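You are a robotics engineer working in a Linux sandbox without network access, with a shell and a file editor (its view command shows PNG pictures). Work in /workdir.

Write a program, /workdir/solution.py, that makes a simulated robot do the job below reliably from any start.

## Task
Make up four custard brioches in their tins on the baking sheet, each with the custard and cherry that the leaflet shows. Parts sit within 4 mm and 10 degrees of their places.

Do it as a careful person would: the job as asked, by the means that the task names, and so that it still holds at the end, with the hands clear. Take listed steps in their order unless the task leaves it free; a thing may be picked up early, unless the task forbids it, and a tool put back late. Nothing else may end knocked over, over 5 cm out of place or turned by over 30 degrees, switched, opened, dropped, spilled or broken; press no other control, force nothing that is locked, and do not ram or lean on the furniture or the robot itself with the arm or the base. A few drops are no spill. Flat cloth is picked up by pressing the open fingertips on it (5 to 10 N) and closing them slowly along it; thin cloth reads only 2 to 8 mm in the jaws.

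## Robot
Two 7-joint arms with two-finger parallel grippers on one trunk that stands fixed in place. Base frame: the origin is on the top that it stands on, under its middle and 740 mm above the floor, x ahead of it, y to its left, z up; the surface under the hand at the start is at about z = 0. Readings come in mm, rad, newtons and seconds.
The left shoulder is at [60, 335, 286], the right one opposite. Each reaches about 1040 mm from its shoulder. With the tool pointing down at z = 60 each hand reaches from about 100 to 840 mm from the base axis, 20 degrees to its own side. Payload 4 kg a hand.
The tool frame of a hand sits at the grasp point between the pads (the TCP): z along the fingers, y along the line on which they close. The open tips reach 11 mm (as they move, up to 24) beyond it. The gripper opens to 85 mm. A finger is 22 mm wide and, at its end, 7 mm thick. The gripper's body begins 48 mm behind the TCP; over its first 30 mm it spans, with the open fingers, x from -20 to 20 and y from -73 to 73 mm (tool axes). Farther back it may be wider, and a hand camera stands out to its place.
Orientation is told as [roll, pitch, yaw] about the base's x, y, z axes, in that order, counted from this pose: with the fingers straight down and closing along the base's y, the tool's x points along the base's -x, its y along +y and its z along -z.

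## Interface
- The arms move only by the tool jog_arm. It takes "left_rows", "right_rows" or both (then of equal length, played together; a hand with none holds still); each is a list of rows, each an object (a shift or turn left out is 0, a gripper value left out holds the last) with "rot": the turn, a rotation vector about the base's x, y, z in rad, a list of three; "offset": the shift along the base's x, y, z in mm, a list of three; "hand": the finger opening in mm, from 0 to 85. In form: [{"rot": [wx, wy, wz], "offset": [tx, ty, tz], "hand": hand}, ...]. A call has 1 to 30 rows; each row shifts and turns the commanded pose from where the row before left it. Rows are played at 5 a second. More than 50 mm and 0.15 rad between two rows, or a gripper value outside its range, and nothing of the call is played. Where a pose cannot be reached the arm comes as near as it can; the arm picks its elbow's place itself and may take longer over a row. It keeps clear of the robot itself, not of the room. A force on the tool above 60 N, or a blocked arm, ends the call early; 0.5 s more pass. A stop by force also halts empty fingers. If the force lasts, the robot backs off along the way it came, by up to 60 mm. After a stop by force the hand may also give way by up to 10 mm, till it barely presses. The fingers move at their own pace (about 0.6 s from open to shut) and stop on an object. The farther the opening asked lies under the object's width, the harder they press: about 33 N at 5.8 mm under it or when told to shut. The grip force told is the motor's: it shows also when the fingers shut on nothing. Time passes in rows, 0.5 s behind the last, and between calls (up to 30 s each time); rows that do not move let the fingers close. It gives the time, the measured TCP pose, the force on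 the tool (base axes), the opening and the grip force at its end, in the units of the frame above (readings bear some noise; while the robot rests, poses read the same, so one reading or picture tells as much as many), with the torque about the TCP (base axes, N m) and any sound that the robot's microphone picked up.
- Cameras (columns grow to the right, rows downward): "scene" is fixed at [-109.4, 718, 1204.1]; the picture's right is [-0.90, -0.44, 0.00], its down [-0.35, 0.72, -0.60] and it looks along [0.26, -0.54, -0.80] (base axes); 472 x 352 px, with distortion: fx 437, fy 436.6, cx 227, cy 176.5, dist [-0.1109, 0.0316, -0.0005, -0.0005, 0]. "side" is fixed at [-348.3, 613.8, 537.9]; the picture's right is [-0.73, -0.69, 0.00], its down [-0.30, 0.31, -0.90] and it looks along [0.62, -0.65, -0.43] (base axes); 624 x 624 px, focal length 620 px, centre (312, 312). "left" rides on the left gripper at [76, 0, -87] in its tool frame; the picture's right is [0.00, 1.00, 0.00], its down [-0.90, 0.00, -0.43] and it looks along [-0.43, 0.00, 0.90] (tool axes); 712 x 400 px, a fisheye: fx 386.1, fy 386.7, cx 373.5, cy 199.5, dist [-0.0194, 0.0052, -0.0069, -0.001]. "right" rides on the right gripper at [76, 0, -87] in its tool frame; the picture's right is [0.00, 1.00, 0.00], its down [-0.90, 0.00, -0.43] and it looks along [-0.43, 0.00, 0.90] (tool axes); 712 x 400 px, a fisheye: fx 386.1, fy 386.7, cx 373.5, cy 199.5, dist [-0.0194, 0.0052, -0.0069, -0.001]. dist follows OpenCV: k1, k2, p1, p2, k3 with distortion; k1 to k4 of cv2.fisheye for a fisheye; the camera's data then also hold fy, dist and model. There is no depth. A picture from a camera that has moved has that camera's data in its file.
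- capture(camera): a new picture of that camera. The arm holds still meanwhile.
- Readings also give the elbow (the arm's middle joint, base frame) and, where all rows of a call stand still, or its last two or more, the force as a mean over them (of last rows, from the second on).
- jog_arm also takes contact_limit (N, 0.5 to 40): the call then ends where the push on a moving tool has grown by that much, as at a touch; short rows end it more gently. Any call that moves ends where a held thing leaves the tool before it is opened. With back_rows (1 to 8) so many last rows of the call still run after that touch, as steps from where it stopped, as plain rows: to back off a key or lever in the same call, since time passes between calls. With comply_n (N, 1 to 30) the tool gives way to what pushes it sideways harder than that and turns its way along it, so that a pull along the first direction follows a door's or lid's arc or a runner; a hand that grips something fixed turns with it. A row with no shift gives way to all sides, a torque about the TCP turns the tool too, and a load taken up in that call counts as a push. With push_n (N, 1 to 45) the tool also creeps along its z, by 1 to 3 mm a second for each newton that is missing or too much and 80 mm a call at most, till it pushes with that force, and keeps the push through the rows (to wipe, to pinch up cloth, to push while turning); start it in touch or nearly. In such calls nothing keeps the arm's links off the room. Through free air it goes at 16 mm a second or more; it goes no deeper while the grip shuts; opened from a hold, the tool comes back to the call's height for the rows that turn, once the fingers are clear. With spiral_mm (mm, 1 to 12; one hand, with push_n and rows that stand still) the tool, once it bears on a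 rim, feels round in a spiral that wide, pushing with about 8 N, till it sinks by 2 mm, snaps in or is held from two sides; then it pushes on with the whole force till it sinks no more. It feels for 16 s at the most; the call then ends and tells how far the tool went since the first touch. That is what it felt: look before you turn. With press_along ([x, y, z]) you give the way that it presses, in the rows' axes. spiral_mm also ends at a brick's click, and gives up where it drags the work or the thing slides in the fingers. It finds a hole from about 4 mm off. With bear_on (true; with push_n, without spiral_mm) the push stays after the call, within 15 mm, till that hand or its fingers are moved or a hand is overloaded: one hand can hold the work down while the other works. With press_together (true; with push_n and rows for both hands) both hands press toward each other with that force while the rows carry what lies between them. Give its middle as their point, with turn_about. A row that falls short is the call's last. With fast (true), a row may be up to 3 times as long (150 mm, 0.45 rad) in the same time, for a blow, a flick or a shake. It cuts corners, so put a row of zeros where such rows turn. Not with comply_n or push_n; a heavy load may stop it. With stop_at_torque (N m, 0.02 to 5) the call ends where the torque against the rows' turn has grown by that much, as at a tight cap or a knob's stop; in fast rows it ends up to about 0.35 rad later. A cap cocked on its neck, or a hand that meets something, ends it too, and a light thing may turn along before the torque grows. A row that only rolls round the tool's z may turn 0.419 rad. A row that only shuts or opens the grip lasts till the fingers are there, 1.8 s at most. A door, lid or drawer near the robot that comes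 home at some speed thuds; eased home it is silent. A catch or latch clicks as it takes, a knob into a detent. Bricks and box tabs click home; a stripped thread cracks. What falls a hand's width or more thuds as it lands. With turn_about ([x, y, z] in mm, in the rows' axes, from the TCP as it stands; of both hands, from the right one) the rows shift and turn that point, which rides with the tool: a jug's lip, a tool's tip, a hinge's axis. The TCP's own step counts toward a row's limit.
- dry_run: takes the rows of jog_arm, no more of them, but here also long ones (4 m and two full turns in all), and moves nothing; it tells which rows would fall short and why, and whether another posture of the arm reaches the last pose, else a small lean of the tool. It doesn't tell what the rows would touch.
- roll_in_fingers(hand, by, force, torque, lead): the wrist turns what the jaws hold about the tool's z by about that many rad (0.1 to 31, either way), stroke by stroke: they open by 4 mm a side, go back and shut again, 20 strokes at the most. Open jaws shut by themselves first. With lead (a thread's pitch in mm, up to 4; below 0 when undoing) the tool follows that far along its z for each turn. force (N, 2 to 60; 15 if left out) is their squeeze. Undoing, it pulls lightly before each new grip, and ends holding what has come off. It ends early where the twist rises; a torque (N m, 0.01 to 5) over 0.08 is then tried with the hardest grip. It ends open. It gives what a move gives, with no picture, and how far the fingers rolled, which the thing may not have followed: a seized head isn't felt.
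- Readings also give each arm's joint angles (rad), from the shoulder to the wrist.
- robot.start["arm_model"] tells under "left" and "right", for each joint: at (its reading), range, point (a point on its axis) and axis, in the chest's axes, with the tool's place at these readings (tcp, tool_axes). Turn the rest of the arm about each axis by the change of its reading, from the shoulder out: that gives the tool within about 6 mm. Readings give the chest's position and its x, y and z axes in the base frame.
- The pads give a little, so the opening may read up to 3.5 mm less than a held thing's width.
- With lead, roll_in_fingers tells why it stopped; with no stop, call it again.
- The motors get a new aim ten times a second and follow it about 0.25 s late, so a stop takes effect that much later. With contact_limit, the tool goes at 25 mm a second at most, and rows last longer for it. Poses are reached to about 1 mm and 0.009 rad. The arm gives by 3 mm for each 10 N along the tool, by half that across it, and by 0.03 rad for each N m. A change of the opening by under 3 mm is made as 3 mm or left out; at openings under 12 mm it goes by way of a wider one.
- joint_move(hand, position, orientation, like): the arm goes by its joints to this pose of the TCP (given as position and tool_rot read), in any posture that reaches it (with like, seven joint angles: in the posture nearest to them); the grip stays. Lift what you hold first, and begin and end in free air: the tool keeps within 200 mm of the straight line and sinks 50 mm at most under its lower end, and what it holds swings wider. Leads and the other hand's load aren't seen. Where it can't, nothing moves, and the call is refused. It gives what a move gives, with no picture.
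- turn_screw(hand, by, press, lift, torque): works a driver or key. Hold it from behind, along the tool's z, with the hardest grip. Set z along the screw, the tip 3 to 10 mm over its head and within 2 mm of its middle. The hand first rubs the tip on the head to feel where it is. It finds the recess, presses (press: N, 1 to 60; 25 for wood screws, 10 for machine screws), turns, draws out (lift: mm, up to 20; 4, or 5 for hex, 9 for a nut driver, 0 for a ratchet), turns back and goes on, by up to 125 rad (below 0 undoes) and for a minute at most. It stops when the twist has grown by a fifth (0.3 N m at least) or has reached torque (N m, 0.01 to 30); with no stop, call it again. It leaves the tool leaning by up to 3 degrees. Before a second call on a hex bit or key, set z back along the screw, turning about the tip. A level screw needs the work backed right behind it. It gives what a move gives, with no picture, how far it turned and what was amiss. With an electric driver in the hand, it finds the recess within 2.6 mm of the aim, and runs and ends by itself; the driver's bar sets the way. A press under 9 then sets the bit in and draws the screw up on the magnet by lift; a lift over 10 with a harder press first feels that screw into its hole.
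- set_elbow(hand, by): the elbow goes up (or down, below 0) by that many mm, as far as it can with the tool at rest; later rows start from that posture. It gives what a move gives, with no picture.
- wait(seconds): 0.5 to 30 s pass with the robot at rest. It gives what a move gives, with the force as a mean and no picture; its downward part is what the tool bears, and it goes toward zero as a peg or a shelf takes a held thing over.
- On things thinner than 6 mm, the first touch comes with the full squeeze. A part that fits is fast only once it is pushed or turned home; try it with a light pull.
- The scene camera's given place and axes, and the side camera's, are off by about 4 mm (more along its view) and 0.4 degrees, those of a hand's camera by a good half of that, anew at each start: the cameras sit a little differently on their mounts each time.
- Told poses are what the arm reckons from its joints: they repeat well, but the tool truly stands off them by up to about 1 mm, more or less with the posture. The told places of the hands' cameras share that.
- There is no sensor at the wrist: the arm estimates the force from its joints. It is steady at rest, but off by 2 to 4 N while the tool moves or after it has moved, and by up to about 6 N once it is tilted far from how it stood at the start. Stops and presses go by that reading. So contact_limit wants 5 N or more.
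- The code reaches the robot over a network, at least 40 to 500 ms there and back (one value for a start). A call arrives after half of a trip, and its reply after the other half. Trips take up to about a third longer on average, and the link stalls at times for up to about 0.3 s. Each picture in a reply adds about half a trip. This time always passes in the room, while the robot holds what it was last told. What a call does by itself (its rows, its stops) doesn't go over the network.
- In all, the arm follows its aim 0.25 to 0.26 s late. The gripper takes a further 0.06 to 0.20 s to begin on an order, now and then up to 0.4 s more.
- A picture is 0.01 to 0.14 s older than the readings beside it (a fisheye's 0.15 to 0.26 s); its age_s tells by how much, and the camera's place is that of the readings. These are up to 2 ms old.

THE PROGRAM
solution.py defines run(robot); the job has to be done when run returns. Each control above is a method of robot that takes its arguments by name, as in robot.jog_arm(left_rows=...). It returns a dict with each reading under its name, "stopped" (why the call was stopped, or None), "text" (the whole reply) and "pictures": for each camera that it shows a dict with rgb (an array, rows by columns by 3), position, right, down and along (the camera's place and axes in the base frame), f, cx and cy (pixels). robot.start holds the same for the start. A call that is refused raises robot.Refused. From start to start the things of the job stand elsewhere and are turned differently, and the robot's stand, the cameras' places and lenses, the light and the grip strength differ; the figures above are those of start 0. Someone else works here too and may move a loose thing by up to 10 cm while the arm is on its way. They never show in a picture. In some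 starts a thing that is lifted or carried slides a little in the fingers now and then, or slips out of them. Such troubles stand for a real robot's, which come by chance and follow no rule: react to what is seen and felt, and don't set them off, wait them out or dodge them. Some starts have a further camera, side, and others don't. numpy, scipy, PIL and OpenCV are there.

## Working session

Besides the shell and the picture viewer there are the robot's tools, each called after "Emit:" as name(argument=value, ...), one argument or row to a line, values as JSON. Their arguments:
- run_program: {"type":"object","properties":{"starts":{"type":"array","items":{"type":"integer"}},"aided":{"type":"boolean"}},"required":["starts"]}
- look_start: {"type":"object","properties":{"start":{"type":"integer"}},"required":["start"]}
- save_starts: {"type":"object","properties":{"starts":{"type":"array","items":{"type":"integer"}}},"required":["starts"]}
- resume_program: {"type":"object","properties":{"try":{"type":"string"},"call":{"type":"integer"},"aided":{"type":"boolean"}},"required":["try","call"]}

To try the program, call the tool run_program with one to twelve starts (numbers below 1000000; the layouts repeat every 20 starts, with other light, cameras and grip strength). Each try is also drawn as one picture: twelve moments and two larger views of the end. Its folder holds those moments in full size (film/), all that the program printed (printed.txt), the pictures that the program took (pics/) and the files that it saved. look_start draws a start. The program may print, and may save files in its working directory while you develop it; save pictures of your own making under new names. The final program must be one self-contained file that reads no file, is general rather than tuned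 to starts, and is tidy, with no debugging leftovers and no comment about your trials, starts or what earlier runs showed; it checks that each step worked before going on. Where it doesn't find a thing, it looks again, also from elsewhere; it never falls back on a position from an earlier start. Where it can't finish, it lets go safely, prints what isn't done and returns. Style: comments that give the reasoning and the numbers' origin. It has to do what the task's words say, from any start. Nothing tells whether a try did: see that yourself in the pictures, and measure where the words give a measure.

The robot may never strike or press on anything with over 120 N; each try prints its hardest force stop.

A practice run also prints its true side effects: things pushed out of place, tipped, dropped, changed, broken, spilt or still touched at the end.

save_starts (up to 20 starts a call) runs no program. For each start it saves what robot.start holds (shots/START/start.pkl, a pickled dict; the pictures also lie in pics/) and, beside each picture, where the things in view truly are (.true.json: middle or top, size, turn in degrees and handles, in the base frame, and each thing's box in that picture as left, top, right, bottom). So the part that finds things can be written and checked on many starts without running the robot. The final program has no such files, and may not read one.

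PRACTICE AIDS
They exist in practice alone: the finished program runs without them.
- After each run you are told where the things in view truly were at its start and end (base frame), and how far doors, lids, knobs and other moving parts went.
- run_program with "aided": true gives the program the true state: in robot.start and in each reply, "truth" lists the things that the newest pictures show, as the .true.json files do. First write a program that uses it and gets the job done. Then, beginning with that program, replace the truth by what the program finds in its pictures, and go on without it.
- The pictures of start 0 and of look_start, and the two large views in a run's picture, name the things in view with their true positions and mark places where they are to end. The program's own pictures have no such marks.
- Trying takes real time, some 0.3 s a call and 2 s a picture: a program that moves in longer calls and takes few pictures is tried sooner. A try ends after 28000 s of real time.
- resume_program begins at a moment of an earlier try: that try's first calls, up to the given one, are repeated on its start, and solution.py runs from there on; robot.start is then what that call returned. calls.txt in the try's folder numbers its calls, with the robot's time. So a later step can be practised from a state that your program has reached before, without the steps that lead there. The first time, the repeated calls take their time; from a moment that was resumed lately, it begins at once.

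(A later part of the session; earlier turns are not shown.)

Emit:
run_program(
  starts=[21,26,28,31,33,36],
  aided=true,
)

```text
start 21: the program ran to its end; ended at 74 s after 102 calls; force stops 0; side effects: none; picture: runs/006_start21/film.png
truly, at the start (base frame, mm): ringed baking sheet middle [331.0, -94.0, 19.0], turned -91.0 degrees; silver fluted tin middle [176.0, 214.0, 25.0], turned 11.0 degrees; hollowed dough ball middle [474.0, 155.0, 32.0], turned 97.0 degrees; set vanilla custard middle [488.0, -65.0, 23.0], turned -7.0 degrees; red candied cherry middle [283.0, -273.0, 21.0], turned -91.0 degrees; silver fluted tin middle [419.0, 353.0, 25.0], turned -58.0 degrees; hollowed dough ball middle [317.0, 307.0, 32.0], turned -109.0 degrees; set vanilla custard middle [235.0, -408.0, 23.0], turned -110.0 degrees; red candied cherry middle [222.0, -337.0, 21.0], turned -91.0 degrees; black fluted tin middle [201.0, 327.0, 25.0], turned -89.0 degrees; hollowed dough ball middle [484.0, -435.0, 32.0], turned 56.0 degrees; set chocolate custard middle [361.0, -341.0, 23.0], turned -114.0 degrees; green candied cherry middle [223.0, -272.0, 21.0], turned -91.0 degrees; black fluted tin middle [522.0, 236.0, 20.0], turned -38.0 degrees; hollowed dough ball middle [312.0, -472.0, 32.0], turned 37.0 degrees; set chocolate custard middle [287.0, -584.0, 13.0], turned -175.0 degrees
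truly, at the end (base frame, mm): ringed baking sheet middle [331.0, -94.0, 19.0], turned -91.0 degrees; silver fluted tin middle [176.0, 214.0, 25.0], turned 11.0 degrees; hollowed dough ball middle [474.0, 155.0, 32.0], turned 97.0 degrees; set vanilla custard middle [488.0, -65.0, 23.0], turned -7.0 degrees; red candied cherry middle [283.0, -273.0, 21.0], turned -91.0 degrees; silver fluted tin middle [419.0, 353.0, 25.0], turned -58.0 degrees; hollowed dough ball middle [317.0, 307.0, 32.0], turned -109.0 degrees; set vanilla custard middle [235.0, -408.0, 23.0], turned -110.0 degrees; red candied cherry middle [222.0, -337.0, 21.0], turned -91.0 degrees; black fluted tin middle [201.0, 327.0, 25.0], turned -89.0 degrees; hollowed dough ball middle [484.0, -435.0, 32.0], turned 56.0 degrees; set chocolate custard middle [361.0, -341.0, 23.0], turned -114.0 degrees; green candied cherry middle [223.0, -272.0, 21.0], turned -91.0 degrees; black fluted tin middle [522.0, 236.0, 20.0], turned -38.0 degrees; hollowed dough ball middle [312.0, -472.0, 32.0], turned 37.0 degrees; set chocolate custard middle [287.0, -584.0, 13.0], turned -175.0 degrees
-01  2.0000e-01] right hand would fall short: row 2, 3, 4 (row 2: joint 1 at its end (1 is at the shoulder); short by 4.0 mm and 0.297 rad; another posture of the arm reaches the last pose)
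dry right [ 2.9441e+02 -6.1067e+02  9.3110e+01 -1.3000e+00  4.0000e-01] right hand would fall short: row 2, 3, 4 (row 2: joint 1 at its end (1 is at the shoulder); short by 11.0 mm and 0.541 rad; another posture of the arm reaches the last pose)
dry right [ 2.8343e+02 -6.1145e+02  9.3110e+01 -1.7000e+00  4.0000e-01] right hand would fall short: row 2, 3, 4, 5 (row 2: joint 1 at its end (1 is at the shoulder); short by 9.0 mm and 0.436 rad; another posture of the arm reaches the last pose)
dry right [ 3.0421e+02 -6.0568e+02  9.3110e+01 -9.0000e-01  4.0000e-01] right hand would fall short: row 2, 3, 4 (row 2: joint 1 at its end (1 is at the shoulder); short by 8.0 mm and 0.332 rad; another posture of the arm reaches the last pose)
dry right [ 2.9852e+02 -6.2548e+02  8.6020e+01 -1.3000e+00  6.0000e-01] right hand would fall short: row 2, 3, 4 (row 2: joint 1 at its end (1 is at the shoulder); short by 18.0 mm and 0.559 rad; another posture of the arm reaches the last pose)
dry right [ 2.8145e+02 -6.2669e+02  8.6020e+01 -1.7000e+00  6.0000e-01] right hand would fall short: row 2, 3, 4, 5 (row 2: joint 1 at its end (1 is at the shoulder); short by 13.0 mm and 0.454 rad; another posture of the arm reaches the last pose)
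dry right [ 3.1376e+02 -6.1772e+02  8.6020e+01 -9.0000e-01  6.0000e-01] right hand would fall short: row 2, 3, 4 (row 2: joint 1 at its end (1 is at the shoulder); short by 15.0 mm and 0.367 rad; another posture of the arm reaches the last pose)
look set chocolate custard [287.0, -584.0, 13.0] 90 True [ 2.7886e+02 -5.5467e+02  9.2110e+01 -1.3000e+00 -3.0000e-01] [-2.876, -1.234, -1.276, 2.457, -1.382, 1.306, -2.178] [0.873, -5.585]
dry right [ 283.46 -588.46   97.57    0.9     0.  ] right hand would fall short: row 3, 4, 5, 6 (row 3: joint 1 at its end (1 is at the shoulder); short by 1.0 mm and 0.07 rad; another posture of the arm reaches the last pose)
dry right [ 282.3  -587.22   97.57    0.6     0.  ] right hand would fall short: row 3, 4, 5 (row 3: joint 1 at its end (1 is at the shoulder); short by 4.0 mm and 0.209 rad; another posture of the arm reaches the last pose)
look set chocolate custard [287.0, -584.0, 13.0] 90 True [ 2.9397e+02 -5.7521e+02  9.7020e+01  9.0000e-01  2.0000e-01] [-2.95, -0.881, -1.738, 2.147, -0.911, 0.925, -0.545] [2.793, -3.84]

start 26: the program ran to its end; ended at 70 s after 82 calls; force stops 0; side effects: none; picture: runs/006_start26/film.png
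truly, at the start (base frame, mm): ringed baking sheet middle [345.0, -200.0, 19.0], turned -90.0 degrees; silver fluted tin middle [224.0, 78.0, 25.0], turned 0.0 degrees; hollowed dough ball middle [420.0, 3.0, 32.0], turned -103.0 degrees; set vanilla custard middle [491.0, -334.0, 23.0], turned 106.0 degrees; red candied cherry middle [300.0, -380.0, 21.0], turned -90.0 degrees; silver fluted tin middle [316.0, 109.0, 25.0], turned -99.0 degrees; hollowed dough ball middle [490.0, 49.0, 32.0], turned -91.0 degrees; set vanilla custard middle [388.0, -519.0, 23.0], turned 164.0 degrees; red candied cherry middle [240.0, -445.0, 21.0], turned -90.0 degrees; black fluted tin middle [402.0, 164.0, 25.0], turned 173.0 degrees; hollowed dough ball middle [297.0, -656.0, 32.0], turned 153.0 degrees; set chocolate custard middle [163.0, -326.0, 13.0], turned -90.0 degrees; green candied cherry middle [240.0, -380.0, 21.0], turned -90.0 degrees; black fluted tin middle [402.0, 280.0, 20.0], turned -9.0 degrees; hollowed dough ball middle [403.0, -659.0, 32.0], turned 81.0 degrees; set chocolate custard middle [502.0, -471.0, 23.0], turned -46.0 degrees
truly, at the end (base frame, mm): ringed baking sheet middle [345.0, -200.0, 19.0], turned -90.0 degrees; silver fluted tin middle [224.0, 78.0, 25.0], turned 0.0 degrees; hollowed dough ball middle [420.0, 3.0, 32.0], turned -103.0 degrees; set vanilla custard middle [491.0, -334.0, 23.0], turned 106.0 degrees; red candied cherry middle [300.0, -380.0, 21.0], turned -90.0 degrees; silver fluted tin middle [316.0, 109.0, 25.0], turned -99.0 degrees; hollowed dough ball middle [490.0, 49.0, 32.0], turned -91.0 degrees; set vanilla custard middle [388.0, -519.0, 23.0], turned 164.0 degrees; red candied cherry middle [240.0,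 -445.0, 21.0], turned -90.0 degrees; black fluted tin middle [402.0, 164.0, 25.0], turned 173.0 degrees; hollowed dough ball middle [297.0, -656.0, 32.0], turned 153.0 degrees; set chocolate custard middle [163.0, -326.0, 13.0], turned -90.0 degrees; green candied cherry middle [240.0, -380.0, 21.0], turned -90.0 degrees; black fluted tin middle [402.0, 280.0, 20.0], turned -9.0 degrees; hollowed dough ball middle [403.0, -659.0, 32.0], turned 81.0 degrees; set chocolate custard middle [502.0, -471.0, 23.0], turned -46.0 degrees
e shoulder); short by 24.0 mm and 0.122 rad; another posture of the arm reaches the last pose)
dry left [220.03  73.91 109.57   0.8    0.  ] left hand would fall short: row 2, 3 (row 2: joint 1 at its end (1 is at the shoulder); short by 30.0 mm and 0.035 rad; another posture of the arm reaches the last pose)
look silver fluted tin [224.0, 78.0, 25.0] 0 True [2.3522e+02 7.8000e+01 1.0902e+02 0.0000e+00 2.0000e-01] [3.042, -1.096, 1.559, 2.162, 0.97, 1.234, 1.183] [1.92, -4.363]
look silver fluted tin [316.0, 109.0, 25.0] 0 True [310.3  109.   109.57   0.     0.  ] [2.929, -1.037, 1.562, 2.19, 1.122, 1.272, 1.232] [2.094, -4.712]
look black fluted tin [402.0, 164.0, 25.0] 0 True [396.3  164.   109.57   0.     0.  ] [2.716, -1.126, 1.553, 2.059, 1.166, 1.374, 1.543] [1.571, -5.236]
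look black fluted tin [402.0, 280.0, 20.0] 65 True [396.3  280.   104.57   0.     0.  ] [2.377, -1.183, 1.464, 2.176, 1.19, 1.429, 1.738] [1.396, -5.934]
look black fluted tin [402.0, 280.0, 20.0] 65 True [400.48 274.51 104.57   1.3    0.  ] [2.393, -0.918, 1.716, 2.164, 1.068, 1.119, 0.592] [2.793, -4.538]
look black fluted tin [402.0, 280.0, 20.0] 65 True [398.46 284.46 104.57  -0.9    0.  ] [2.405, -1.342, 1.328, 2.166, 1.243, 1.634, 2.573] [0.524, -6.283]
look set chocolate custard [163.0, -326.0, 13.0] 90 True [ 190.68 -326.     93.11    0.      0.4 ] [-2.248, -1.164, -1.393, 2.429, -0.77, 1.405, -1.677] [1.92, -5.934]
dry right [ 174.52 -367.48   86.02   -1.3     0.6 ] right hand would fall short: row 3, 4 (row 3: joint 1 at its end (1 is at the shoulder); short by 3.0 mm and 0.07 rad; another posture of the arm reaches the last pose)
look set chocolate custard [163.0, -326.0, 13.0] 90 True [ 189.76 -359.72   86.02   -0.9     0.6 ] [-2.916, -1.286, -1.513, 2.339, -0.771, 1.639, -1.962] [1.396, -5.411]
look set chocolate custard [163.0, -326.0, 13.0] 90 True [ 185.85 -310.37   93.11    0.6     0.4 ] [-1.883, -1.115, -1.415, 2.461, -0.754, 1.25, -1.471] [2.269, -5.934]
look set vanilla custard [491.0, -334.0, 23.0] 0 True [ 485.3  -334.    107.57    0.      0.  ] [-2.398, -1.166, -1.527, 1.848, -1.175, 1.501, -2.039] [1.047, -5.934]
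look red candied cherry [300.0, -380.0, 21.0] 0 True [ 294.3  -380.    105.57    0.      0.  ] [-2.396, -0.96, -1.375, 2.416, -1.019, 1.244, -1.497] [1.92, -5.585]
look green candied cherry [240.0, -380.0, 21.0] 0 True [ 2.5122e+02 -3.8000e+02  1.0502e+02  0.0000e+00  2.0000e-01] [-2.409, -1.012, -1.403, 2.377, -0.857, 1.279, -1.58] [2.094, -5.76]

start 28: the program ran to its end; ended at 72 s after 129 calls; force stops 0; side effects: none; picture: runs/006_start28/film.png
truly, at the start (base frame, mm): ringed baking sheet middle [338.0, -151.0, 19.0], turned -90.0 degrees; silver fluted tin middle [230.0, 61.0, 25.0], turned -99.0 degrees; hollowed dough ball middle [485.0, 161.0, 32.0], turned 139.0 degrees; set vanilla custard middle [455.0, -368.0, 23.0], turned 25.0 degrees; red candied cherry middle [293.0, -331.0, 21.0], turned -90.0 degrees; silver fluted tin middle [354.0, 152.0, 25.0], turned 124.0 degrees; hollowed dough ball middle [224.0, 235.0, 32.0], turned 18.0 degrees; set vanilla custard middle [489.0, -415.0, 23.0], turned -111.0 degrees; red candied cherry middle [233.0, -395.0, 21.0], turned -90.0 degrees; black fluted tin middle [154.0, -19.0, 21.0], turned -37.0 degrees; hollowed dough ball middle [339.0, -636.0, 22.0], turned -176.0 degrees; set chocolate custard middle [439.0, -550.0, 23.0], turned 35.0 degrees; green candied cherry middle [233.0, -330.0, 21.0], turned -90.0 degrees; black fluted tin middle [453.0, 265.0, 25.0], turned -72.0 degrees; hollowed dough ball middle [244.0, -486.0, 32.0], turned 123.0 degrees; set chocolate custard middle [374.0, -424.0, 23.0], turned 14.0 degrees
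truly, at the end (base frame, mm): ringed baking sheet middle [338.0, -151.0, 19.0], turned -90.0 degrees; silver fluted tin middle [230.0, 61.0, 25.0], turned -99.0 degrees; hollowed dough ball middle [485.0, 161.0, 32.0], turned 139.0 degrees; set vanilla custard middle [455.0, -368.0, 23.0], turned 25.0 degrees; red candied cherry middle [293.0, -331.0, 21.0], turned -90.0 degrees; silver fluted tin middle [354.0, 152.0, 25.0], turned 124.0 degrees; hollowed dough ball middle [224.0, 235.0, 32.0], turned 18.0 degrees; set vanilla custard middle [489.0, -415.0, 23.0], turned -111.0 degrees; red candied cherry middle [233.0, -395.0, 21.0], turned -90.0 degrees; black fluted tin middle [154.0, -19.0, 21.0], turned -37.0 degrees; hollowed dough ball middle [339.0, -636.0, 22.0], turned -176.0 degrees; set chocolate custard middle [439.0, -550.0, 23.0], turned 35.0 degrees; green candied cherry middle [233.0, -330.0, 21.0], turned -90.0 degrees; black fluted tin middle [453.0, 265.0, 25.0], turned -72.0 degrees; hollowed dough ball middle [244.0, -486.0, 32.0], turned 123.0 degrees; set chocolate custard middle [374.0, -424.0, 23.0], turned 14.0 degrees
01] right hand would fall short: row 2, 3, 4 (row 2: joint 1 at its end (1 is at the shoulder); short by 13.0 mm and 0.471 rad; another posture of the arm reaches the last pose)
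dry right [ 3.5052e+02 -6.7748e+02  9.5020e+01 -1.3000e+00  6.0000e-01] right hand would fall short: row 2, 3, 4, 5 (row 2: joint 1 at its end (1 is at the shoulder); short by 14.0 mm and 0.401 rad; another posture of the arm reaches the last pose)
dry right [ 3.3345e+02 -6.7869e+02  9.5020e+01 -1.7000e+00  6.0000e-01] right hand would fall short: row 2, 3, 4, 5, 6 (row 2: joint 1 at its end (1 is at the shoulder); short by 11.0 mm and 0.367 rad; another posture of the arm reaches the last pose)
dry right [ 3.6576e+02 -6.6972e+02  9.5020e+01 -9.0000e-01  6.0000e-01] right hand would fall short: row 2, 3, 4 (row 2: joint 1 at its end (1 is at the shoulder); short by 17.0 mm and 0.524 rad; another posture of the arm reaches the last pose)
dry right [ 3.3086e+02 -6.0667e+02  1.0111e+02 -1.3000e+00 -3.0000e-01] right hand would fall short: row 2, 3, 4 (row 2: joint 1 at its end (1 is at the shoulder); short by 8.0 mm and 0.349 rad; another posture of the arm reaches the last pose)
dry right [ 3.4292e+02 -6.0582e+02  1.0111e+02 -1.7000e+00 -3.0000e-01] right hand would fall short: row 2, 3, 4 (row 2: joint 1 at its end (1 is at the shoulder); short by 5.0 mm and 0.297 rad; another posture of the arm reaches the last pose)
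dry right [ 3.2008e+02 -6.1216e+02  1.0111e+02 -9.0000e-01 -3.0000e-01] right hand would fall short: row 2, 3, 4 (row 2: joint 1 at its end (1 is at the shoulder); short by 7.0 mm and 0.227 rad; another posture of the arm reaches the last pose)
look hollowed dough ball [339.0, -636.0, 22.0] 62 False [ 3.6450e+02 -6.2522e+02  1.0211e+02  4.0000e-01  4.0000e-01] [-3.011, -1.204, -1.66, 1.672, -0.826, 1.33, -1.307] [1.92, -4.538]
dry right [ 335.46 -640.46  106.57    0.9     0.  ] right hand would fall short: row 2, 3 (row 2: joint 1 at its end (1 is at the shoulder); short by 18.0 mm and 0.314 rad; another posture of the arm reaches the last pose)
dry right [ 3.3430e+02 -6.3922e+02  1.0657e+02  6.0000e-01  0.0000e+00] right hand would fall short: row 2, 3 (row 2: joint 1 at its end (1 is at the shoulder); short by 19.0 mm and 0.262 rad; another posture of the arm reaches the last pose)
look hollowed dough ball [339.0, -636.0, 22.0] 62 True [ 3.4597e+02 -6.2721e+02  1.0602e+02  9.0000e-01  2.0000e-01] [-3.056, -0.949, -1.777, 1.915, -0.899, 1.047, -0.628] [2.618, -3.665]

start 31: the program ran to its end; ended at 95 s after 108 calls; force stops 0; side effects: none; picture: runs/006_start31/film.png
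truly, at the start (base frame, mm): ringed baking sheet middle [345.0, -150.0, 19.0], turned -90.0 degrees; silver fluted tin middle [159.0, -150.0, 20.0], turned 71.0 degrees; hollowed dough ball middle [470.0, 229.0, 32.0], turned 117.0 degrees; set vanilla custard middle [485.0, -361.0, 23.0], turned 1.0 degrees; red candied cherry middle [300.0, -330.0, 21.0], turned -90.0 degrees; silver fluted tin middle [364.0, 324.0, 19.0], turned 90.0 degrees; hollowed dough ball middle [269.0, 211.0, 32.0], turned -2.0 degrees; set vanilla custard middle [499.0, -461.0, 23.0], turned 179.0 degrees; red candied cherry middle [240.0, -395.0, 21.0], turned -90.0 degrees; black fluted tin middle [164.0, 4.0, 18.0], turned 93.0 degrees; hollowed dough ball middle [359.0, -545.0, 32.0], turned -5.0 degrees; set chocolate custard middle [423.0, -289.0, 23.0], turned 73.0 degrees; green candied cherry middle [240.0, -330.0, 21.0], turned -90.0 degrees; black fluted tin middle [225.0, 127.0, 25.0], turned -35.0 degrees; hollowed dough ball middle [158.0, -344.0, 22.0], turned 117.0 degrees; set chocolate custard middle [490.0, -573.0, 23.0], turned -112.0 degrees
truly, at the end (base frame, mm): ringed baking sheet middle [345.0, -150.0, 19.0], turned -90.0 degrees; silver fluted tin middle [159.0, -150.0, 20.0], turned 71.0 degrees; hollowed dough ball middle [470.0, 229.0, 32.0], turned 117.0 degrees; set vanilla custard middle [485.0, -361.0, 23.0], turned 1.0 degrees; red candied cherry middle [300.0, -330.0, 21.0], turned -90.0 degrees; silver fluted tin middle [364.0, 324.0, 19.0], turned 90.0 degrees; hollowed dough ball middle [269.0, 211.0, 32.0], turned -2.0 degrees; set vanilla custard middle [499.0, -461.0, 23.0], turned 179.0 degrees; red candied cherry middle [240.0,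 -395.0, 21.0], turned -90.0 degrees; black fluted tin middle [164.0, 4.0, 18.0], turned 93.0 degrees; hollowed dough ball middle [359.0, -545.0, 32.0], turned -5.0 degrees; set chocolate custard middle [423.0, -289.0, 23.0], turned 73.0 degrees; green candied cherry middle [240.0, -330.0, 21.0], turned -90.0 degrees; black fluted tin middle [225.0, 127.0, 25.0], turned -35.0 degrees; hollowed dough ball middle [158.0, -344.0, 22.0], turned 117.0 degrees; set chocolate custard middle [490.0, -573.0, 23.0], turned -112.0 degrees
(1 is at the shoulder); short by 2.0 mm and 0.122 rad; another posture of the arm reaches the last pose)
dry right [ 150.86 -120.67   99.11   -1.3    -0.3 ] right hand would fall short: row 2, 3, 4 (row 2: the arm would meet the robot's body; short by 9.0 mm and 0.349 rad; another posture of the arm reaches the last pose)
dry right [ 162.92 -119.82   99.11   -1.7    -0.3 ] right hand would fall short: row 3, 4, 5 (row 3: the arm would meet the robot's body; short by 11.0 mm and 0.628 rad; another posture of the arm reaches the last pose)
dry right [ 140.08 -126.16   99.11   -0.9    -0.3 ] right hand would fall short: row 2, 3, 4 (row 2: the arm would meet the robot's body; short by 10.0 mm and 0.244 rad; another posture of the arm reaches the last pose)
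look silver fluted tin [159.0, -150.0, 20.0] 65 False [ 170.22 -150.    104.02    0.      0.2 ] [-1.459, -1.274, -1.171, 2.407, -0.937, 1.737, -2.335] [0.873, -6.283]
look silver fluted tin [159.0, -150.0, 20.0] 65 True [ 165.97 -141.21  104.02    0.9     0.2 ] [-1.218, -0.744, -1.709, 2.321, -0.761, 1.07, -2.203] [0.0, -6.109]
look set chocolate custard [423.0, -289.0, 23.0] 0 True [ 417.3  -289.    107.57    0.      0.  ] [-2.231, -0.826, -1.792, 2.063, -0.942, 1.084, -2.234] [1.047, -6.109]
look red candied cherry [300.0, -330.0, 21.0] 0 True [ 294.3  -330.    105.57    0.      0.  ] [-2.171, -0.63, -1.656, 2.433, -0.881, 0.864, -1.981] [1.745, -5.934]
look green candied cherry [240.0, -330.0, 21.0] 0 True [ 2.5122e+02 -3.3000e+02  1.0502e+02  0.0000e+00  2.0000e-01] [-2.21, -0.703, -1.676, 2.391, -0.723, 1.0, -2.072] [1.745, -5.934]
look hollowed dough ball [158.0, -344.0, 22.0] 61 True [ 185.68 -344.    102.11    0.      0.4 ] [-2.325, -0.75, -1.733, 2.435, -0.585, 1.03, -2.049] [1.92, -5.934]
dry right [ 169.52 -385.48   95.02   -1.3     0.6 ] right hand would fall short: row 3, 4 (row 3: joint 1 at its end (1 is at the shoulder); short by 6.0 mm and 0.14 rad; another posture of the arm reaches the last pose)
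look hollowed dough ball [158.0, -344.0, 22.0] 61 True [ 184.76 -377.72   95.02   -0.9     0.6 ] [-3.021, -0.962, -1.805, 2.314, -0.672, 1.34, -2.239] [1.396, -5.411]
look hollowed dough ball [158.0, -344.0, 22.0] 61 True [ 180.85 -328.37  102.11    0.6     0.4 ] [-1.974, -0.665, -1.792, 2.482, -0.478, 0.862, -1.944] [2.269, -5.934]
look set vanilla custard [485.0, -361.0, 23.0] 0 True [ 479.3  -361.    107.57    0.      0.  ] [-2.534, -0.841, -1.936, 1.866, -0.892, 1.107, -2.187] [1.047, -5.76]

start 33: the program ran to its end; ended at 111 s after 95 calls; force stops 0; side effects: none; picture: runs/006_start33/film.png
truly, at the start (base frame, mm): ringed baking sheet middle [345.0, -100.0, 19.0], turned -90.0 degrees; silver fluted tin middle [337.0, 358.0, 25.0], turned 126.0 degrees; hollowed dough ball middle [447.0, 391.0, 22.0], turned 4.0 degrees; set vanilla custard middle [475.0, -260.0, 23.0], turned -114.0 degrees; red candied cherry middle [300.0, -280.0, 21.0], turned -90.0 degrees; silver fluted tin middle [315.0, 81.0, 25.0], turned 44.0 degrees; hollowed dough ball middle [211.0, 224.0, 32.0], turned -36.0 degrees; set vanilla custard middle [506.0, -444.0, 23.0], turned -113.0 degrees; red candied cherry middle [240.0, -345.0, 21.0], turned -90.0 degrees; black fluted tin middle [212.0, 316.0, 25.0], turned 63.0 degrees; hollowed dough ball middle [406.0, -591.0, 22.0], turned -58.0 degrees; set chocolate custard middle [165.0, -367.0, 13.0], turned 96.0 degrees; green candied cherry middle [240.0, -280.0, 21.0], turned -90.0 degrees; black fluted tin middle [457.0, 258.0, 25.0], turned 89.0 degrees; hollowed dough ball middle [150.0, -289.0, 22.0], turned -146.0 degrees; set chocolate custard middle [392.0, -416.0, 23.0], turned 34.0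 degrees
truly, at the end (base frame, mm): ringed baking sheet middle [345.0, -100.0, 19.0], turned -90.0 degrees; silver fluted tin middle [337.0, 358.0, 25.0], turned 126.0 degrees; hollowed dough ball middle [447.0, 391.0, 22.0], turned 4.0 degrees; set vanilla custard middle [475.0, -260.0, 23.0], turned -114.0 degrees; red candied cherry middle [300.0, -280.0, 21.0], turned -90.0 degrees; silver fluted tin middle [315.0, 81.0, 25.0], turned 44.0 degrees; hollowed dough ball middle [211.0, 224.0, 32.0], turned -36.0 degrees; set vanilla custard middle [506.0, -444.0, 23.0], turned -113.0 degrees; red candied cherry middle [240.0, -345.0, 21.0], turned -90.0 degrees; black fluted tin middle [212.0, 316.0, 25.0], turned 63.0 degrees; hollowed dough ball middle [406.0, -591.0, 22.0], turned -58.0 degrees; set chocolate custard middle [165.0, -367.0, 13.0], turned 96.0 degrees; green candied cherry middle [240.0, -280.0, 21.0], turned -90.0 degrees; black fluted tin middle [457.0, 258.0, 25.0], turned 89.0 degrees; hollowed dough ball middle [150.0, -289.0, 22.0], turned -146.0 degrees; set chocolate custard middle [392.0, -416.0, 23.0], turned 34.0 degrees
   0.9     0.  ] right hand would fall short: row 5, 6 (row 5: joint 6, 7 at its end (1 is at the shoulder); short by 4.0 mm and 0.436 rad; another posture of the arm reaches the last pose)
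dry right [ 401.3  -594.22  106.57    0.6     0.  ] right hand would fall short: row 4, 5 (row 4: joint 6, 7 at its end (1 is at the shoulder); short by 2.0 mm and 0.122 rad; another posture of the arm reaches the last pose)
dry right [ 4.1297e+02 -5.8221e+02  1.0602e+02  9.0000e-01  2.0000e-01] right hand would fall short: row 5, 6 (row 5: joint 6, 7 at its end (1 is at the shoulder); short by 2.0 mm and 0.401 rad; another posture of the arm reaches the last pose)
dry right [ 4.1526e+02 -5.8467e+02  1.0602e+02  6.0000e-01  2.0000e-01] right hand would fall short: row 4, 5 (row 4: joint 6, 7 at its end (1 is at the shoulder); short by 1.0 mm and 0.122 rad; another posture of the arm reaches the last pose)
dry right [ 4.2321e+02 -5.6932e+02  1.0211e+02  9.0000e-01  4.0000e-01] right hand would fall short: row 5, 6 (row 5: joint 6, 7 at its end (1 is at the shoulder); short by 4.0 mm and 0.401 rad; another posture of the arm reaches the last pose)
dry right [ 4.2885e+02 -5.7537e+02  1.0211e+02  6.0000e-01  4.0000e-01] right hand would fall short: row 4, 5 (row 4: joint 6, 7 at its end (1 is at the shoulder); short by 2.0 mm and 0.14 rad; another posture of the arm reaches the last pose)
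dry right [ 432.76 -557.28   95.02    0.9     0.6 ] right hand would fall short: row 5, 6 (row 5: joint 6, 7 at its end (1 is at the shoulder); short by 7.0 mm and 0.419 rad; another posture of the arm reaches the last pose)
dry right [ 441.53 -566.69   95.02    0.6     0.6 ] right hand would fall short: row 4, 5 (row 4: joint 6, 7 at its end (1 is at the shoulder); short by 5.0 mm and 0.227 rad; another posture of the arm reaches the last pose)
dry right [ 3.8708e+02 -6.1484e+02  1.0111e+02  9.0000e-01 -3.0000e-01] right hand would fall short: row 5, 6 (row 5: joint 6, 7 at its end (1 is at the shoulder); short by 8.0 mm and 0.524 rad; another posture of the arm reaches the last pose)
dry right [ 3.8088e+02 -6.0819e+02  1.0111e+02  6.0000e-01 -3.0000e-01] right hand would fall short: row 4, 5 (row 4: joint 6, 7 at its end (1 is at the shoulder); short by 4.0 mm and 0.209 rad; another posture of the arm reaches the last pose)
look hollowed dough ball [406.0, -591.0, 22.0] 64 False [ 404.48 -585.51  106.57   -1.3     0.  ] [-1.339, 0.932, -1.222, 1.829, 0.977, 1.147, 1.604] [6.283, -1.571]

start 36: the program ran to its end; ended at 105 s after 83 calls; force stops 0; side effects: none; picture: runs/006_start36/film.png
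truly, at the start (base frame, mm): ringed baking sheet middle [321.0, 8.0, 19.0], turned -91.0 degrees; silver fluted tin middle [167.0, 52.0, 25.0], turned -8.0 degrees; hollowed dough ball middle [511.0, 329.0, 21.0], turned -149.0 degrees; set vanilla custard middle [433.0, -169.0, 23.0], turned -95.0 degrees; red candied cherry middle [272.0, -171.0, 21.0], turned -91.0 degrees; silver fluted tin middle [210.0, 413.0, 25.0], turned 83.0 degrees; hollowed dough ball middle [322.0, 181.0, 32.0], turned 129.0 degrees; set vanilla custard middle [337.0, -403.0, 23.0], turned -74.0 degrees; red candied cherry middle [211.0, -235.0, 21.0], turned -91.0 degrees; black fluted tin middle [171.0, 242.0, 25.0], turned -61.0 degrees; hollowed dough ball middle [270.0, -430.0, 32.0], turned 27.0 degrees; set chocolate custard middle [384.0, -501.0, 11.0], turned -66.0 degrees; green candied cherry middle [212.0, -170.0, 21.0], turned -91.0 degrees; black fluted tin middle [294.0, 347.0, 25.0], turned 131.0 degrees; hollowed dough ball middle [401.0, -301.0, 32.0], turned -49.0 degrees; set chocolate custard middle [329.0, -314.0, 23.0], turned 80.0 degrees
truly, at the end (base frame, mm): ringed baking sheet middle [321.0, 8.0, 19.0], turned -91.0 degrees; silver fluted tin middle [167.0, 52.0, 25.0], turned -8.0 degrees; hollowed dough ball middle [511.0, 329.0, 21.0], turned -149.0 degrees; set vanilla custard middle [433.0, -169.0, 23.0], turned -95.0 degrees; red candied cherry middle [272.0, -171.0, 21.0], turned -91.0 degrees; silver fluted tin middle [210.0, 413.0, 25.0], turned 83.0 degrees; hollowed dough ball middle [322.0, 181.0, 32.0], turned 129.0 degrees; set vanilla custard middle [337.0, -403.0, 23.0], turned -74.0 degrees; red candied cherry middle [211.0,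 -235.0, 21.0], turned -91.0 degrees; black fluted tin middle [171.0, 242.0, 25.0], turned -61.0 degrees; hollowed dough ball middle [270.0, -430.0, 32.0], turned 27.0 degrees; set chocolate custard middle [384.0, -501.0, 11.0], turned -66.0 degrees; green candied cherry middle [212.0, -170.0, 21.0], turned -91.0 degrees; black fluted tin middle [294.0, 347.0, 25.0], turned 131.0 degrees; hollowed dough ball middle [401.0, -301.0, 32.0], turned -49.0 degrees; set chocolate custard middle [329.0, -314.0, 23.0], turned 80.0 degrees
 last pose)
look silver fluted tin [167.0, 52.0, 25.0] 0 True [192.5   62.78 105.11   0.4    0.4 ] [2.967, -1.002, 1.707, 2.243, 0.805, 0.88, 1.002] [2.443, -4.538]
look hollowed dough ball [322.0, 181.0, 32.0] 0 True [316.3  181.   116.57   0.     0.  ] [2.674, -0.955, 1.539, 2.288, 1.063, 1.199, 1.408] [2.094, -5.236]
look black fluted tin [171.0, 242.0, 25.0] 0 True [198.68 242.   105.11   0.     0.4 ] [2.515, -1.127, 1.508, 2.403, 0.803, 1.241, 1.527] [2.094, -5.76]
look hollowed dough ball [511.0, 329.0, 21.0] 65 True [505.3  329.   105.57   0.     0.  ] [2.356, -1.244, 1.541, 1.833, 1.248, 1.513, 2.098] [1.047, -6.109]
look hollowed dough ball [511.0, 329.0, 21.0] 65 True [509.48 323.51 105.57   1.3    0.  ] [2.384, -1.061, 1.758, 1.817, 1.101, 1.292, 0.899] [2.269, -4.887]
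look hollowed dough ball [511.0, 329.0, 21.0] 65 True [507.46 333.46 105.57  -0.9    0.  ] [2.36, -1.344, 1.436, 1.82, 1.312, 1.639, 2.978] [0.0, -6.283]
look silver fluted tin [210.0, 413.0, 25.0] 0 True [2.2122e+02 4.1300e+02 1.0902e+02 0.0000e+00 2.0000e-01] [1.803, -1.148, 1.321, 2.473, 0.932, 1.468, 2.023] [1.222, -6.283]
look set vanilla custard [433.0, -169.0, 23.0] 0 True [ 427.3  -169.    107.57    0.      0.  ] [-0.279, 0.796, -1.1, 1.922, 0.862, 0.993, 1.916] [6.283, -1.396]
look green candied cherry [212.0, -170.0, 21.0] 0 True [ 206.3  -170.    105.57    0.      0.  ] [-0.084, 0.45, -1.173, 2.473, 0.756, 0.627, 1.44] [6.283, -2.618]
look red candied cherry [272.0, -171.0, 21.0] 0 True [ 266.3  -171.    105.57    0.      0.  ] [-0.199, 0.548, -1.152, 2.351, 0.803, 0.721, 1.592] [6.283, -2.269]
look set chocolate custard [329.0, -314.0, 23.0] 0 True [ 323.3  -314.    107.57    0.      0.  ] [-0.852, 0.649, -1.295, 2.337, 0.901, 0.834, 2.061] [6.283, -1.745]
look set chocolate custard [384.0, -501.0, 11.0] 180 True [ 378.3  -501.     95.57    0.      0.  ] [-1.285, 0.897, -1.286, 2.063, 1.033, 1.059, 2.609] [6.283, -0.524]
look set chocolate custard [384.0, -501.0, 11.0] 180 True [ 382.48 -495.51   95.57   -1.3     0.  ] [-1.14, 0.686, -0.974, 2.065, 0.799, 0.826, 1.527] [6.283, -1.92]
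dry right [ 380.46 -505.46   95.57    0.9     0.  ] right hand would fall short: row 5, 6 (row 5: joint 6, 7 at its end (1 is at the shoulder); short by 2.0 mm and 0.07 rad; another posture of the arm reaches the last pose)
look set chocolate custard [384.0, -501.0, 11.0] 180 True [ 379.3  -504.22   95.57    0.6     0.  ] [-1.311, 1.243, -1.639, 2.056, 1.251, 1.478, 3.005] [6.283, -0.175]
```

```bash
cd /workdir; ls runs; cat runs/*start{26,31,33}/printed.txt | cut -c1-250 | sed 's/candied //g; s/fluted //g; s/hollowed //g; s/\.0,/,/g; s/\.0\]/]/g; s/  */ /g; s/hand would fall short//' | grep -v ' 0 True' | head -50
```

```text
002_start4
003_start4
004_start4
005_start10
006_start21
006_start26
006_start28
006_start31
006_start33
006_start36
!!short of [420, 30, 230, 0, 0.2] left [420.4, 72.6, 229.5] [0.004, 0.201, -0.002] None 17.8 w 85.1 f 0.1 [-0.8, -0.8, 2.2] []
!!short of [420, -650, 230, 0, 0.2] right [421, -595.9, 230] [0, 0.204, 0] None 17.8 w 85.1 f 0.0 [-1.3, -0.1, -0.6] []
!!short of [ 345. -200. 170. 0. 0.] left [340.1, 33.7, 200.9] [-0.002, -0.002, 0.003] None 24.9 w 85.1 f 0.0 [-2.1, -2, 2.7] []
dry left [414.3 3. 116.57 0. 0. ] left : row 2, 3 (row 2: joint 1 at its end (1 is at the shoulder); short by 94.0 mm and 0.0 rad; another posture of the arm reaches the last pose)
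dry left [4.1475e+02 7.8000e-01 1.1657e+02 4.0000e-01 0.0000e+00] left : row 2, 3 (row 2: joint 1 at its end (1 is at the shoulder); short by 91.0 mm and 0.367 rad; another posture of the arm reaches the last pose)
dry left [ 4.1475e+02 5.2200e+00 1.1657e+02 -4.0000e-01 0.0000e+00] left : row 2, 3 (row 2: joint 1 at its end (1 is at the shoulder); short by 91.0 mm and 0.384 rad; another posture of the arm reaches the last pose)
dry left [416.03 -1.09 116.57 0.8 0. ] left : row 2, 3, 4 (row 2: joint 1 at its end (1 is at the shoulder); short by 46.0 mm and 0.384 rad; another posture of the arm reaches the last pose)
dry left [4.3122e+02 3.0000e+00 1.1602e+02 0.0000e+00 2.0000e-01] left : row 2, 3 (row 2: joint 1 at its end (1 is at the shoulder); short by 97.0 mm and 0.192 rad; another posture of the arm reaches the last pose)
dry left [4.3033e+02 7.3700e+00 1.1602e+02 4.0000e-01 2.0000e-01] left : row 2, 3 (row 2: joint 1 at its end (1 is at the shoulder); short by 36.0 mm and 0.14 rad; another posture of the arm reaches the last pose)
dry left [ 4.3033e+02 -1.3700e+00 1.1602e+02 -4.0000e-01 2.0000e-01] left : row 2, 3 (row 2: joint 1 at its end (1 is at the shoulder); short by 108.0 mm and 0.436 rad; another posture of the arm reaches the last pose)
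dry left [218.3 78. 109.57 0. 0. ] left : row 3, 4 (row 3: joint 1 at its end (1 is at the shoulder); short by 26.0 mm and 0.087 rad; another posture of the arm reaches the last pose)
dry left [218.75 75.78 109.57 0.4 0. ] left : row 2, 3 (row 2: joint 1 at its end (1 is at the shoulder); short by 27.0 mm and 0.052 rad; another posture of the arm reaches the last pose)
dry left [218.75 80.22 109.57 -0.4 0. ] left : row 3, 4 (row 3: joint 1 at its end (1 is at the shoulder); short by 24.0 mm and 0.122 rad; another posture of the arm reaches the last pose)
dry left [220.03 73.91 109.57 0.8 0. ] left : row 2, 3 (row 2: joint 1 at its end (1 is at the shoulder); short by 30.0 mm and 0.035 rad; another posture of the arm reaches the last pose)
look black tin [402, 280, 20] 65 True [396.3 280. 104.57 0. 0. ] [2.377, -1.183, 1.464, 2.176, 1.19, 1.429, 1.738] [1.396, -5.934]
look black tin [402, 280, 20] 65 True [400.48 274.51 104.57 1.3 0. ] [2.393, -0.918, 1.716, 2.164, 1.068, 1.119, 0.592] [2.793, -4.538]
look black tin [402, 280, 20] 65 True [398.46 284.46 104.57 -0.9 0. ] [2.405, -1.342, 1.328, 2.166, 1.243, 1.634, 2.573] [0.524, -6.283]
look set chocolate custard [163, -326, 13] 90 True [ 190.68 -326. 93.11 0. 0.4 ] [-2.248, -1.164, -1.393, 2.429, -0.77, 1.405, -1.677] [1.92, -5.934]
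dry right [ 174.52 -367.48 86.02 -1.3 0.6 ] right : row 3, 4 (row 3: joint 1 at its end (1 is at the shoulder); short by 3.0 mm and 0.07 rad; another posture of the arm reaches the last pose)
look set chocolate custard [163, -326, 13] 90 True [ 189.76 -359.72 86.02 -0.9 0.6 ] [-2.916, -1.286, -1.513, 2.339, -0.771, 1.639, -1.962] [1.396, -5.411]
look set chocolate custard [163, -326, 13] 90 True [ 185.85 -310.37 93.11 0.6 0.4 ] [-1.883, -1.115, -1.415, 2.461, -0.754, 1.25, -1.471] [2.269, -5.934]
!!short of [420, 30, 230, 0, 0.2] left [419.9, 72.7, 229.8] [0.003, 0.201, 0.001] None 20.4 w 85.2 f 0.0 [0.8, -0.8, 1.8] []
!!short of [420, -650, 230, 0, 0.2] right [420.5, -596.3, 230.3] [0, 0.202, -0.002] None 20.4 w 85.2 f 0.1 [-0.9, 1.1, 1.1] []
!!short of [ 345. -150. 170. 0. 0.] left [340.2, 35.9, 196.9] [-0.002, -0.004, -0.002] None 27.8 w 85.2 f 0.0 [0.4, 0.5, 2] []
dry left [158.3 4. 102.57 0. 0. ] left : row 2, 3 (row 2: joint 1 at its end (1 is at the shoulder); short by 189.0 mm and 0.0 rad; another posture of the arm reaches the last pose)
dry left [158.75 1.78 102.57 0.4 0. ] left : row 2, 3 (row 2: joint 1 at its end (1 is at the shoulder); short by 189.0 mm and 0.401 rad; another posture of the arm reaches the last pose)
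dry left [158.75 6.22 102.57 -0.4 0. ] left : row 2, 3 (row 2: joint 1 at its end (1 is at the shoulder); short by 188.0 mm and 0.401 rad; another posture of the arm reaches the last pose)
dry left [ 1.6003e+02 -9.0000e-02 1.0257e+02 8.0000e-01 0.0000e+00] left : row 2, 3, 4 (row 2: joint 1 at its end (1 is at the shoulder); short by 94.0 mm and 0.384 rad; another posture of the arm reaches the last pose)
dry left [175.22 4. 102.02 0. 0.2 ] left : row 2, 3 (row 2: joint 1 at its end (1 is at the shoulder); short by 173.0 mm and 0.209 rad; another posture of the arm reaches the last pose)
dry left [174.33 8.37 102.02 0.4 0.2 ] left : row 2, 3 (row 2: joint 1 at its end (1 is at the shoulder); short by 172.0 mm and 0.436 rad; another posture of the arm reaches the last pose)
dry left [174.33 -0.37 102.02 -0.4 0.2 ] left : row 2, 3 (row 2: joint 1 at its end (1 is at the shoulder); short by 175.0 mm and 0.436 rad; another posture of the arm reaches the last pose)
dry left [171.81 12.05 102.02 0.8 0.2 ] left : row 2, 3, 4 (row 2: joint 1 at its end (1 is at the shoulder); short by 79.0 mm and 0.367 rad; another posture of the arm reaches the last pose)
dry left [191.68 4. 98.11 0. 0.4 ] left : row 2, 3 (row 2: joint 1 at its end (1 is at the shoulder); short by 150.0 mm and 0.367 rad; another posture of the arm reaches the last pose)
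dry left [189.5 14.78 98.11 0.4 0.4 ] left : row 2, 3 (row 2: joint 1 at its end (1 is at the shoulder); short by 12.0 mm and 0.035 rad; another posture of the arm reaches the last pose)
dry left [189.5 -6.78 98.11 -0.4 0.4 ] left : row 2, 3 (row 2: joint 1 at its end (1 is at the shoulder); short by 163.0 mm and 0.559 rad; another posture of the arm reaches the last pose)
look black tin [164, 4, 18] 24 True [183.29 23.86 98.11 0.8 0.4 ] [3.053, -0.873, 1.831, 2.321, 0.901, 0.583, 0.52] [2.967, -3.665]
dry left [162.48 -1.49 102.57 1.3 0. ] left : row 2, 3 (row 2: joint 1 at its end (1 is at the shoulder); short by 24.0 mm and 0.471 rad; another posture of the arm reaches the last pose)
dry left [164.73 -1.65 102.57 1.7 0. ] left : row 2, 3, 4 (row 2: joint 1 at its end (1 is at the shoulder); short by 7.0 mm and 0.209 rad; another posture of the arm reaches the last pose)
dry left [160.46 -0.46 102.57 0.9 0. ] left : row 2, 3 (row 2: joint 1 at its end (1 is at the shoulder); short by 25.0 mm and 0.314 rad; another posture of the arm reaches the last pose)
dry left [167. 14.81 102.02 1.3 0.2 ] left : row 2, 3 (row 2: joint 1 at its end (1 is at the shoulder); short by 8.0 mm and 0.227 rad; another posture of the arm reaches the last pose)
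dry left [162.55 15.12 102.02 1.7 0.2 ] left : row 3, 4 (row 3: joint 1 at its end (1 is at the shoulder); short by 11.0 mm and 0.401 rad; another posture of the arm reaches the last pose)
dry left [170.97 12.79 102.02 0.9 0.2 ] left : row 2, 3 (row 2: joint 1 at its end (1 is at the shoulder); short by 8.0 mm and 0.105 rad; another posture of the arm reaches the last pose)
look black tin [164, 4, 18] 24 True [171.41 30.67 98.11 1.3 0.4 ] [3.061, -0.951, 1.62, 2.527, 1.499, 0.712, -0.677] [0, 0]
dry left [160.46 8.46 102.57 -0.9 0. ] left : row 3, 4, 5, 6 (row 3: joint 1 at its end (1 is at the shoulder); short by 6.0 mm and 0.541 rad; another posture of the arm reaches the last pose)
dry left [159.3 7.22 102.57 -0.6 0. ] left : row 2, 3, 4, 5 (row 2: joint 1 at its end (1 is at the shoulder); short by 2.0 mm and 0.122 rad; another posture of the arm reaches the last pose)
dry left [170.97 -4.79 102.02 -0.9 0.2 ] left : row 3, 4, 5, 6 (row 3: joint 1 at its end (1 is at the shoulder); short by 6.0 mm and 0.419 rad; another posture of the arm reaches the last pose)
dry left [173.26 -2.33 102.02 -0.6 0.2 ] left : row 3, 4, 5 (row 3: joint 1 at its end (1 is at the shoulder); short by 10.0 mm and 0.611 rad; another posture of the arm reaches the last pose)
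dry left [181.21 -17.68 98.11 -0.9 0.4 ] left : row 3, 4, 5, 6 (row 3: joint 1 at its end (1 is at the shoulder); short by 7.0 mm and 0.297 rad; another posture of the arm reaches the last pose)
dry left [186.85 -11.63 98.11 -0.6 0.4 ] left : row 3, 4, 5 (row 3: joint 1 at its end (1 is at the shoulder); short by 9.0 mm and 0.454 rad; another posture of the arm reaches the last pose)
dry left [190.76 -29.72 91.02 -0.9 0.6 ] left : row 3, 4, 5, 6 (row 3: joint 1 at its end (1 is at the shoulder); short by 6.0 mm and 0.209 rad; another posture of the arm reaches the last pose)
```

```bash
cd /workdir
cat > ds.py <<'E'
import pickle,glob,cv2,numpy as np
def load(run):
    L=pickle.load(open(run+'/log.pkl','rb'))
    F=sorted((f for f in glob.glob(run+'/pics/*.png') if '/000_' not in f),key=lambda f:int(f.split('/')[-1].split('_')[0]))
    assert len(L)==len(F),(len(L),len(F))
    for e,f in zip(L,F):
        e['file']=f; e['pic']['rgb']=cv2.imread(f)[...,::-1].copy()
    return L
E
cat > t_fing.py <<'E'
import pickle,cv2,numpy as np
from scipy.optimize import least_squares
K=dict(f=386.1,fy=386.7,cx=373.5,cy=199.5,dist=[-0.0194,0.0052,-0.0069,-0.001])
AX=np.array([[0,1,0],[-0.9023,0,-0.4311],[-0.4311,0,0.9023]])
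def proj(P,c):
    q=(P-c)@AX.T; r=np.hypot(q[...,0],q[...,1]); t=np.arctan2(r,q[...,2]); k=K['dist']
    d=t*(1+k[0]*t**2+k[1]*t**4+k[2]*t**6+k[3]*t**8)/r
    return np.stack([K['f']*d*q[...,0]+K['cx'],K['fy']*d*q[...,1]+K['cy']],-1)
ims=[]
for s in range(20):
    d=pickle.load(open(f'shots/{s}/start.pkl','rb'))
    for h in ('left','right'): ims.append(d['pictures'][h]['rgb'])
def feat(im):
    g=np.log(im.astype('f4').mean(2)+10); g=cv2.GaussianBlur(g,(0,0),1.0)
    return np.hypot(cv2.Sobel(g,5,1,0),cv2.Sobel(g,5,0,1)).clip(0,0.8)
ref=ims[9]; out=[]
for x0,x1 in ((160,265),(490,595)):
    T=feat(ref)[245:385,x0:x1]
    for it in range(2):
        sh=[];acc=[]
        for im in ims:
            m=cv2.matchTemplate(feat(im)[215:400,x0-35:x1+35],T,cv2.TM_CCOEFF_NORMED); _,v,_,p=cv2.minMaxLoc(m); sh.append((p[0]-35,p[1]-30))
        sh=np.array(sh,float); mu=sh.mean(0)
        al=[cv2.warpAffine(im,np.float32([[1,0,mu[0]-s[0]],[0,1,mu[1]-s[1]]]),(712,400),borderMode=cv2.BORDER_REPLICATE) for im,s in zip(ims,sh)]
        T=np.mean([feat(a) for a in al],0)[245:385,x0:x1]
    print(sh.std(0),abs(sh-mu).max(0)); A=np.mean(al,0)
    S=7; big=cv2.resize((255*(A[245:395,x0:x1]/200)**0.7).clip(0,255).astype('uint8'),None,fx=S,fy=S,interpolation=cv2.INTER_CUBIC)
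    sg=-1 if x0<300 else 1
    for P in ([[11,43.8,11],[11,49.9,11],[11,49.9,-26.5],[11,43.8,-26.5]],[[11,42.5,11],[-11,42.5,11],[-11,42.5,-26.5],[11,42.5,-26.5]]):
        u=proj(np.array(P)*[1,sg,1],np.array([76,0,-87.]))
        for v in u: cv2.circle(big,tuple(((v-[x0,245]+0.5)*S).astype(int)),3,(255,0,0),-1)
    out.append(big)
cv2.imwrite('m0.png',np.hstack(out)[::-1,::-1,::-1])
E
python3 t_fing.py
```

```text
[5.81974011 5.48811215] [13.075 11.925]
[6.39511532 5.99327748] [14.95  13.075]
```

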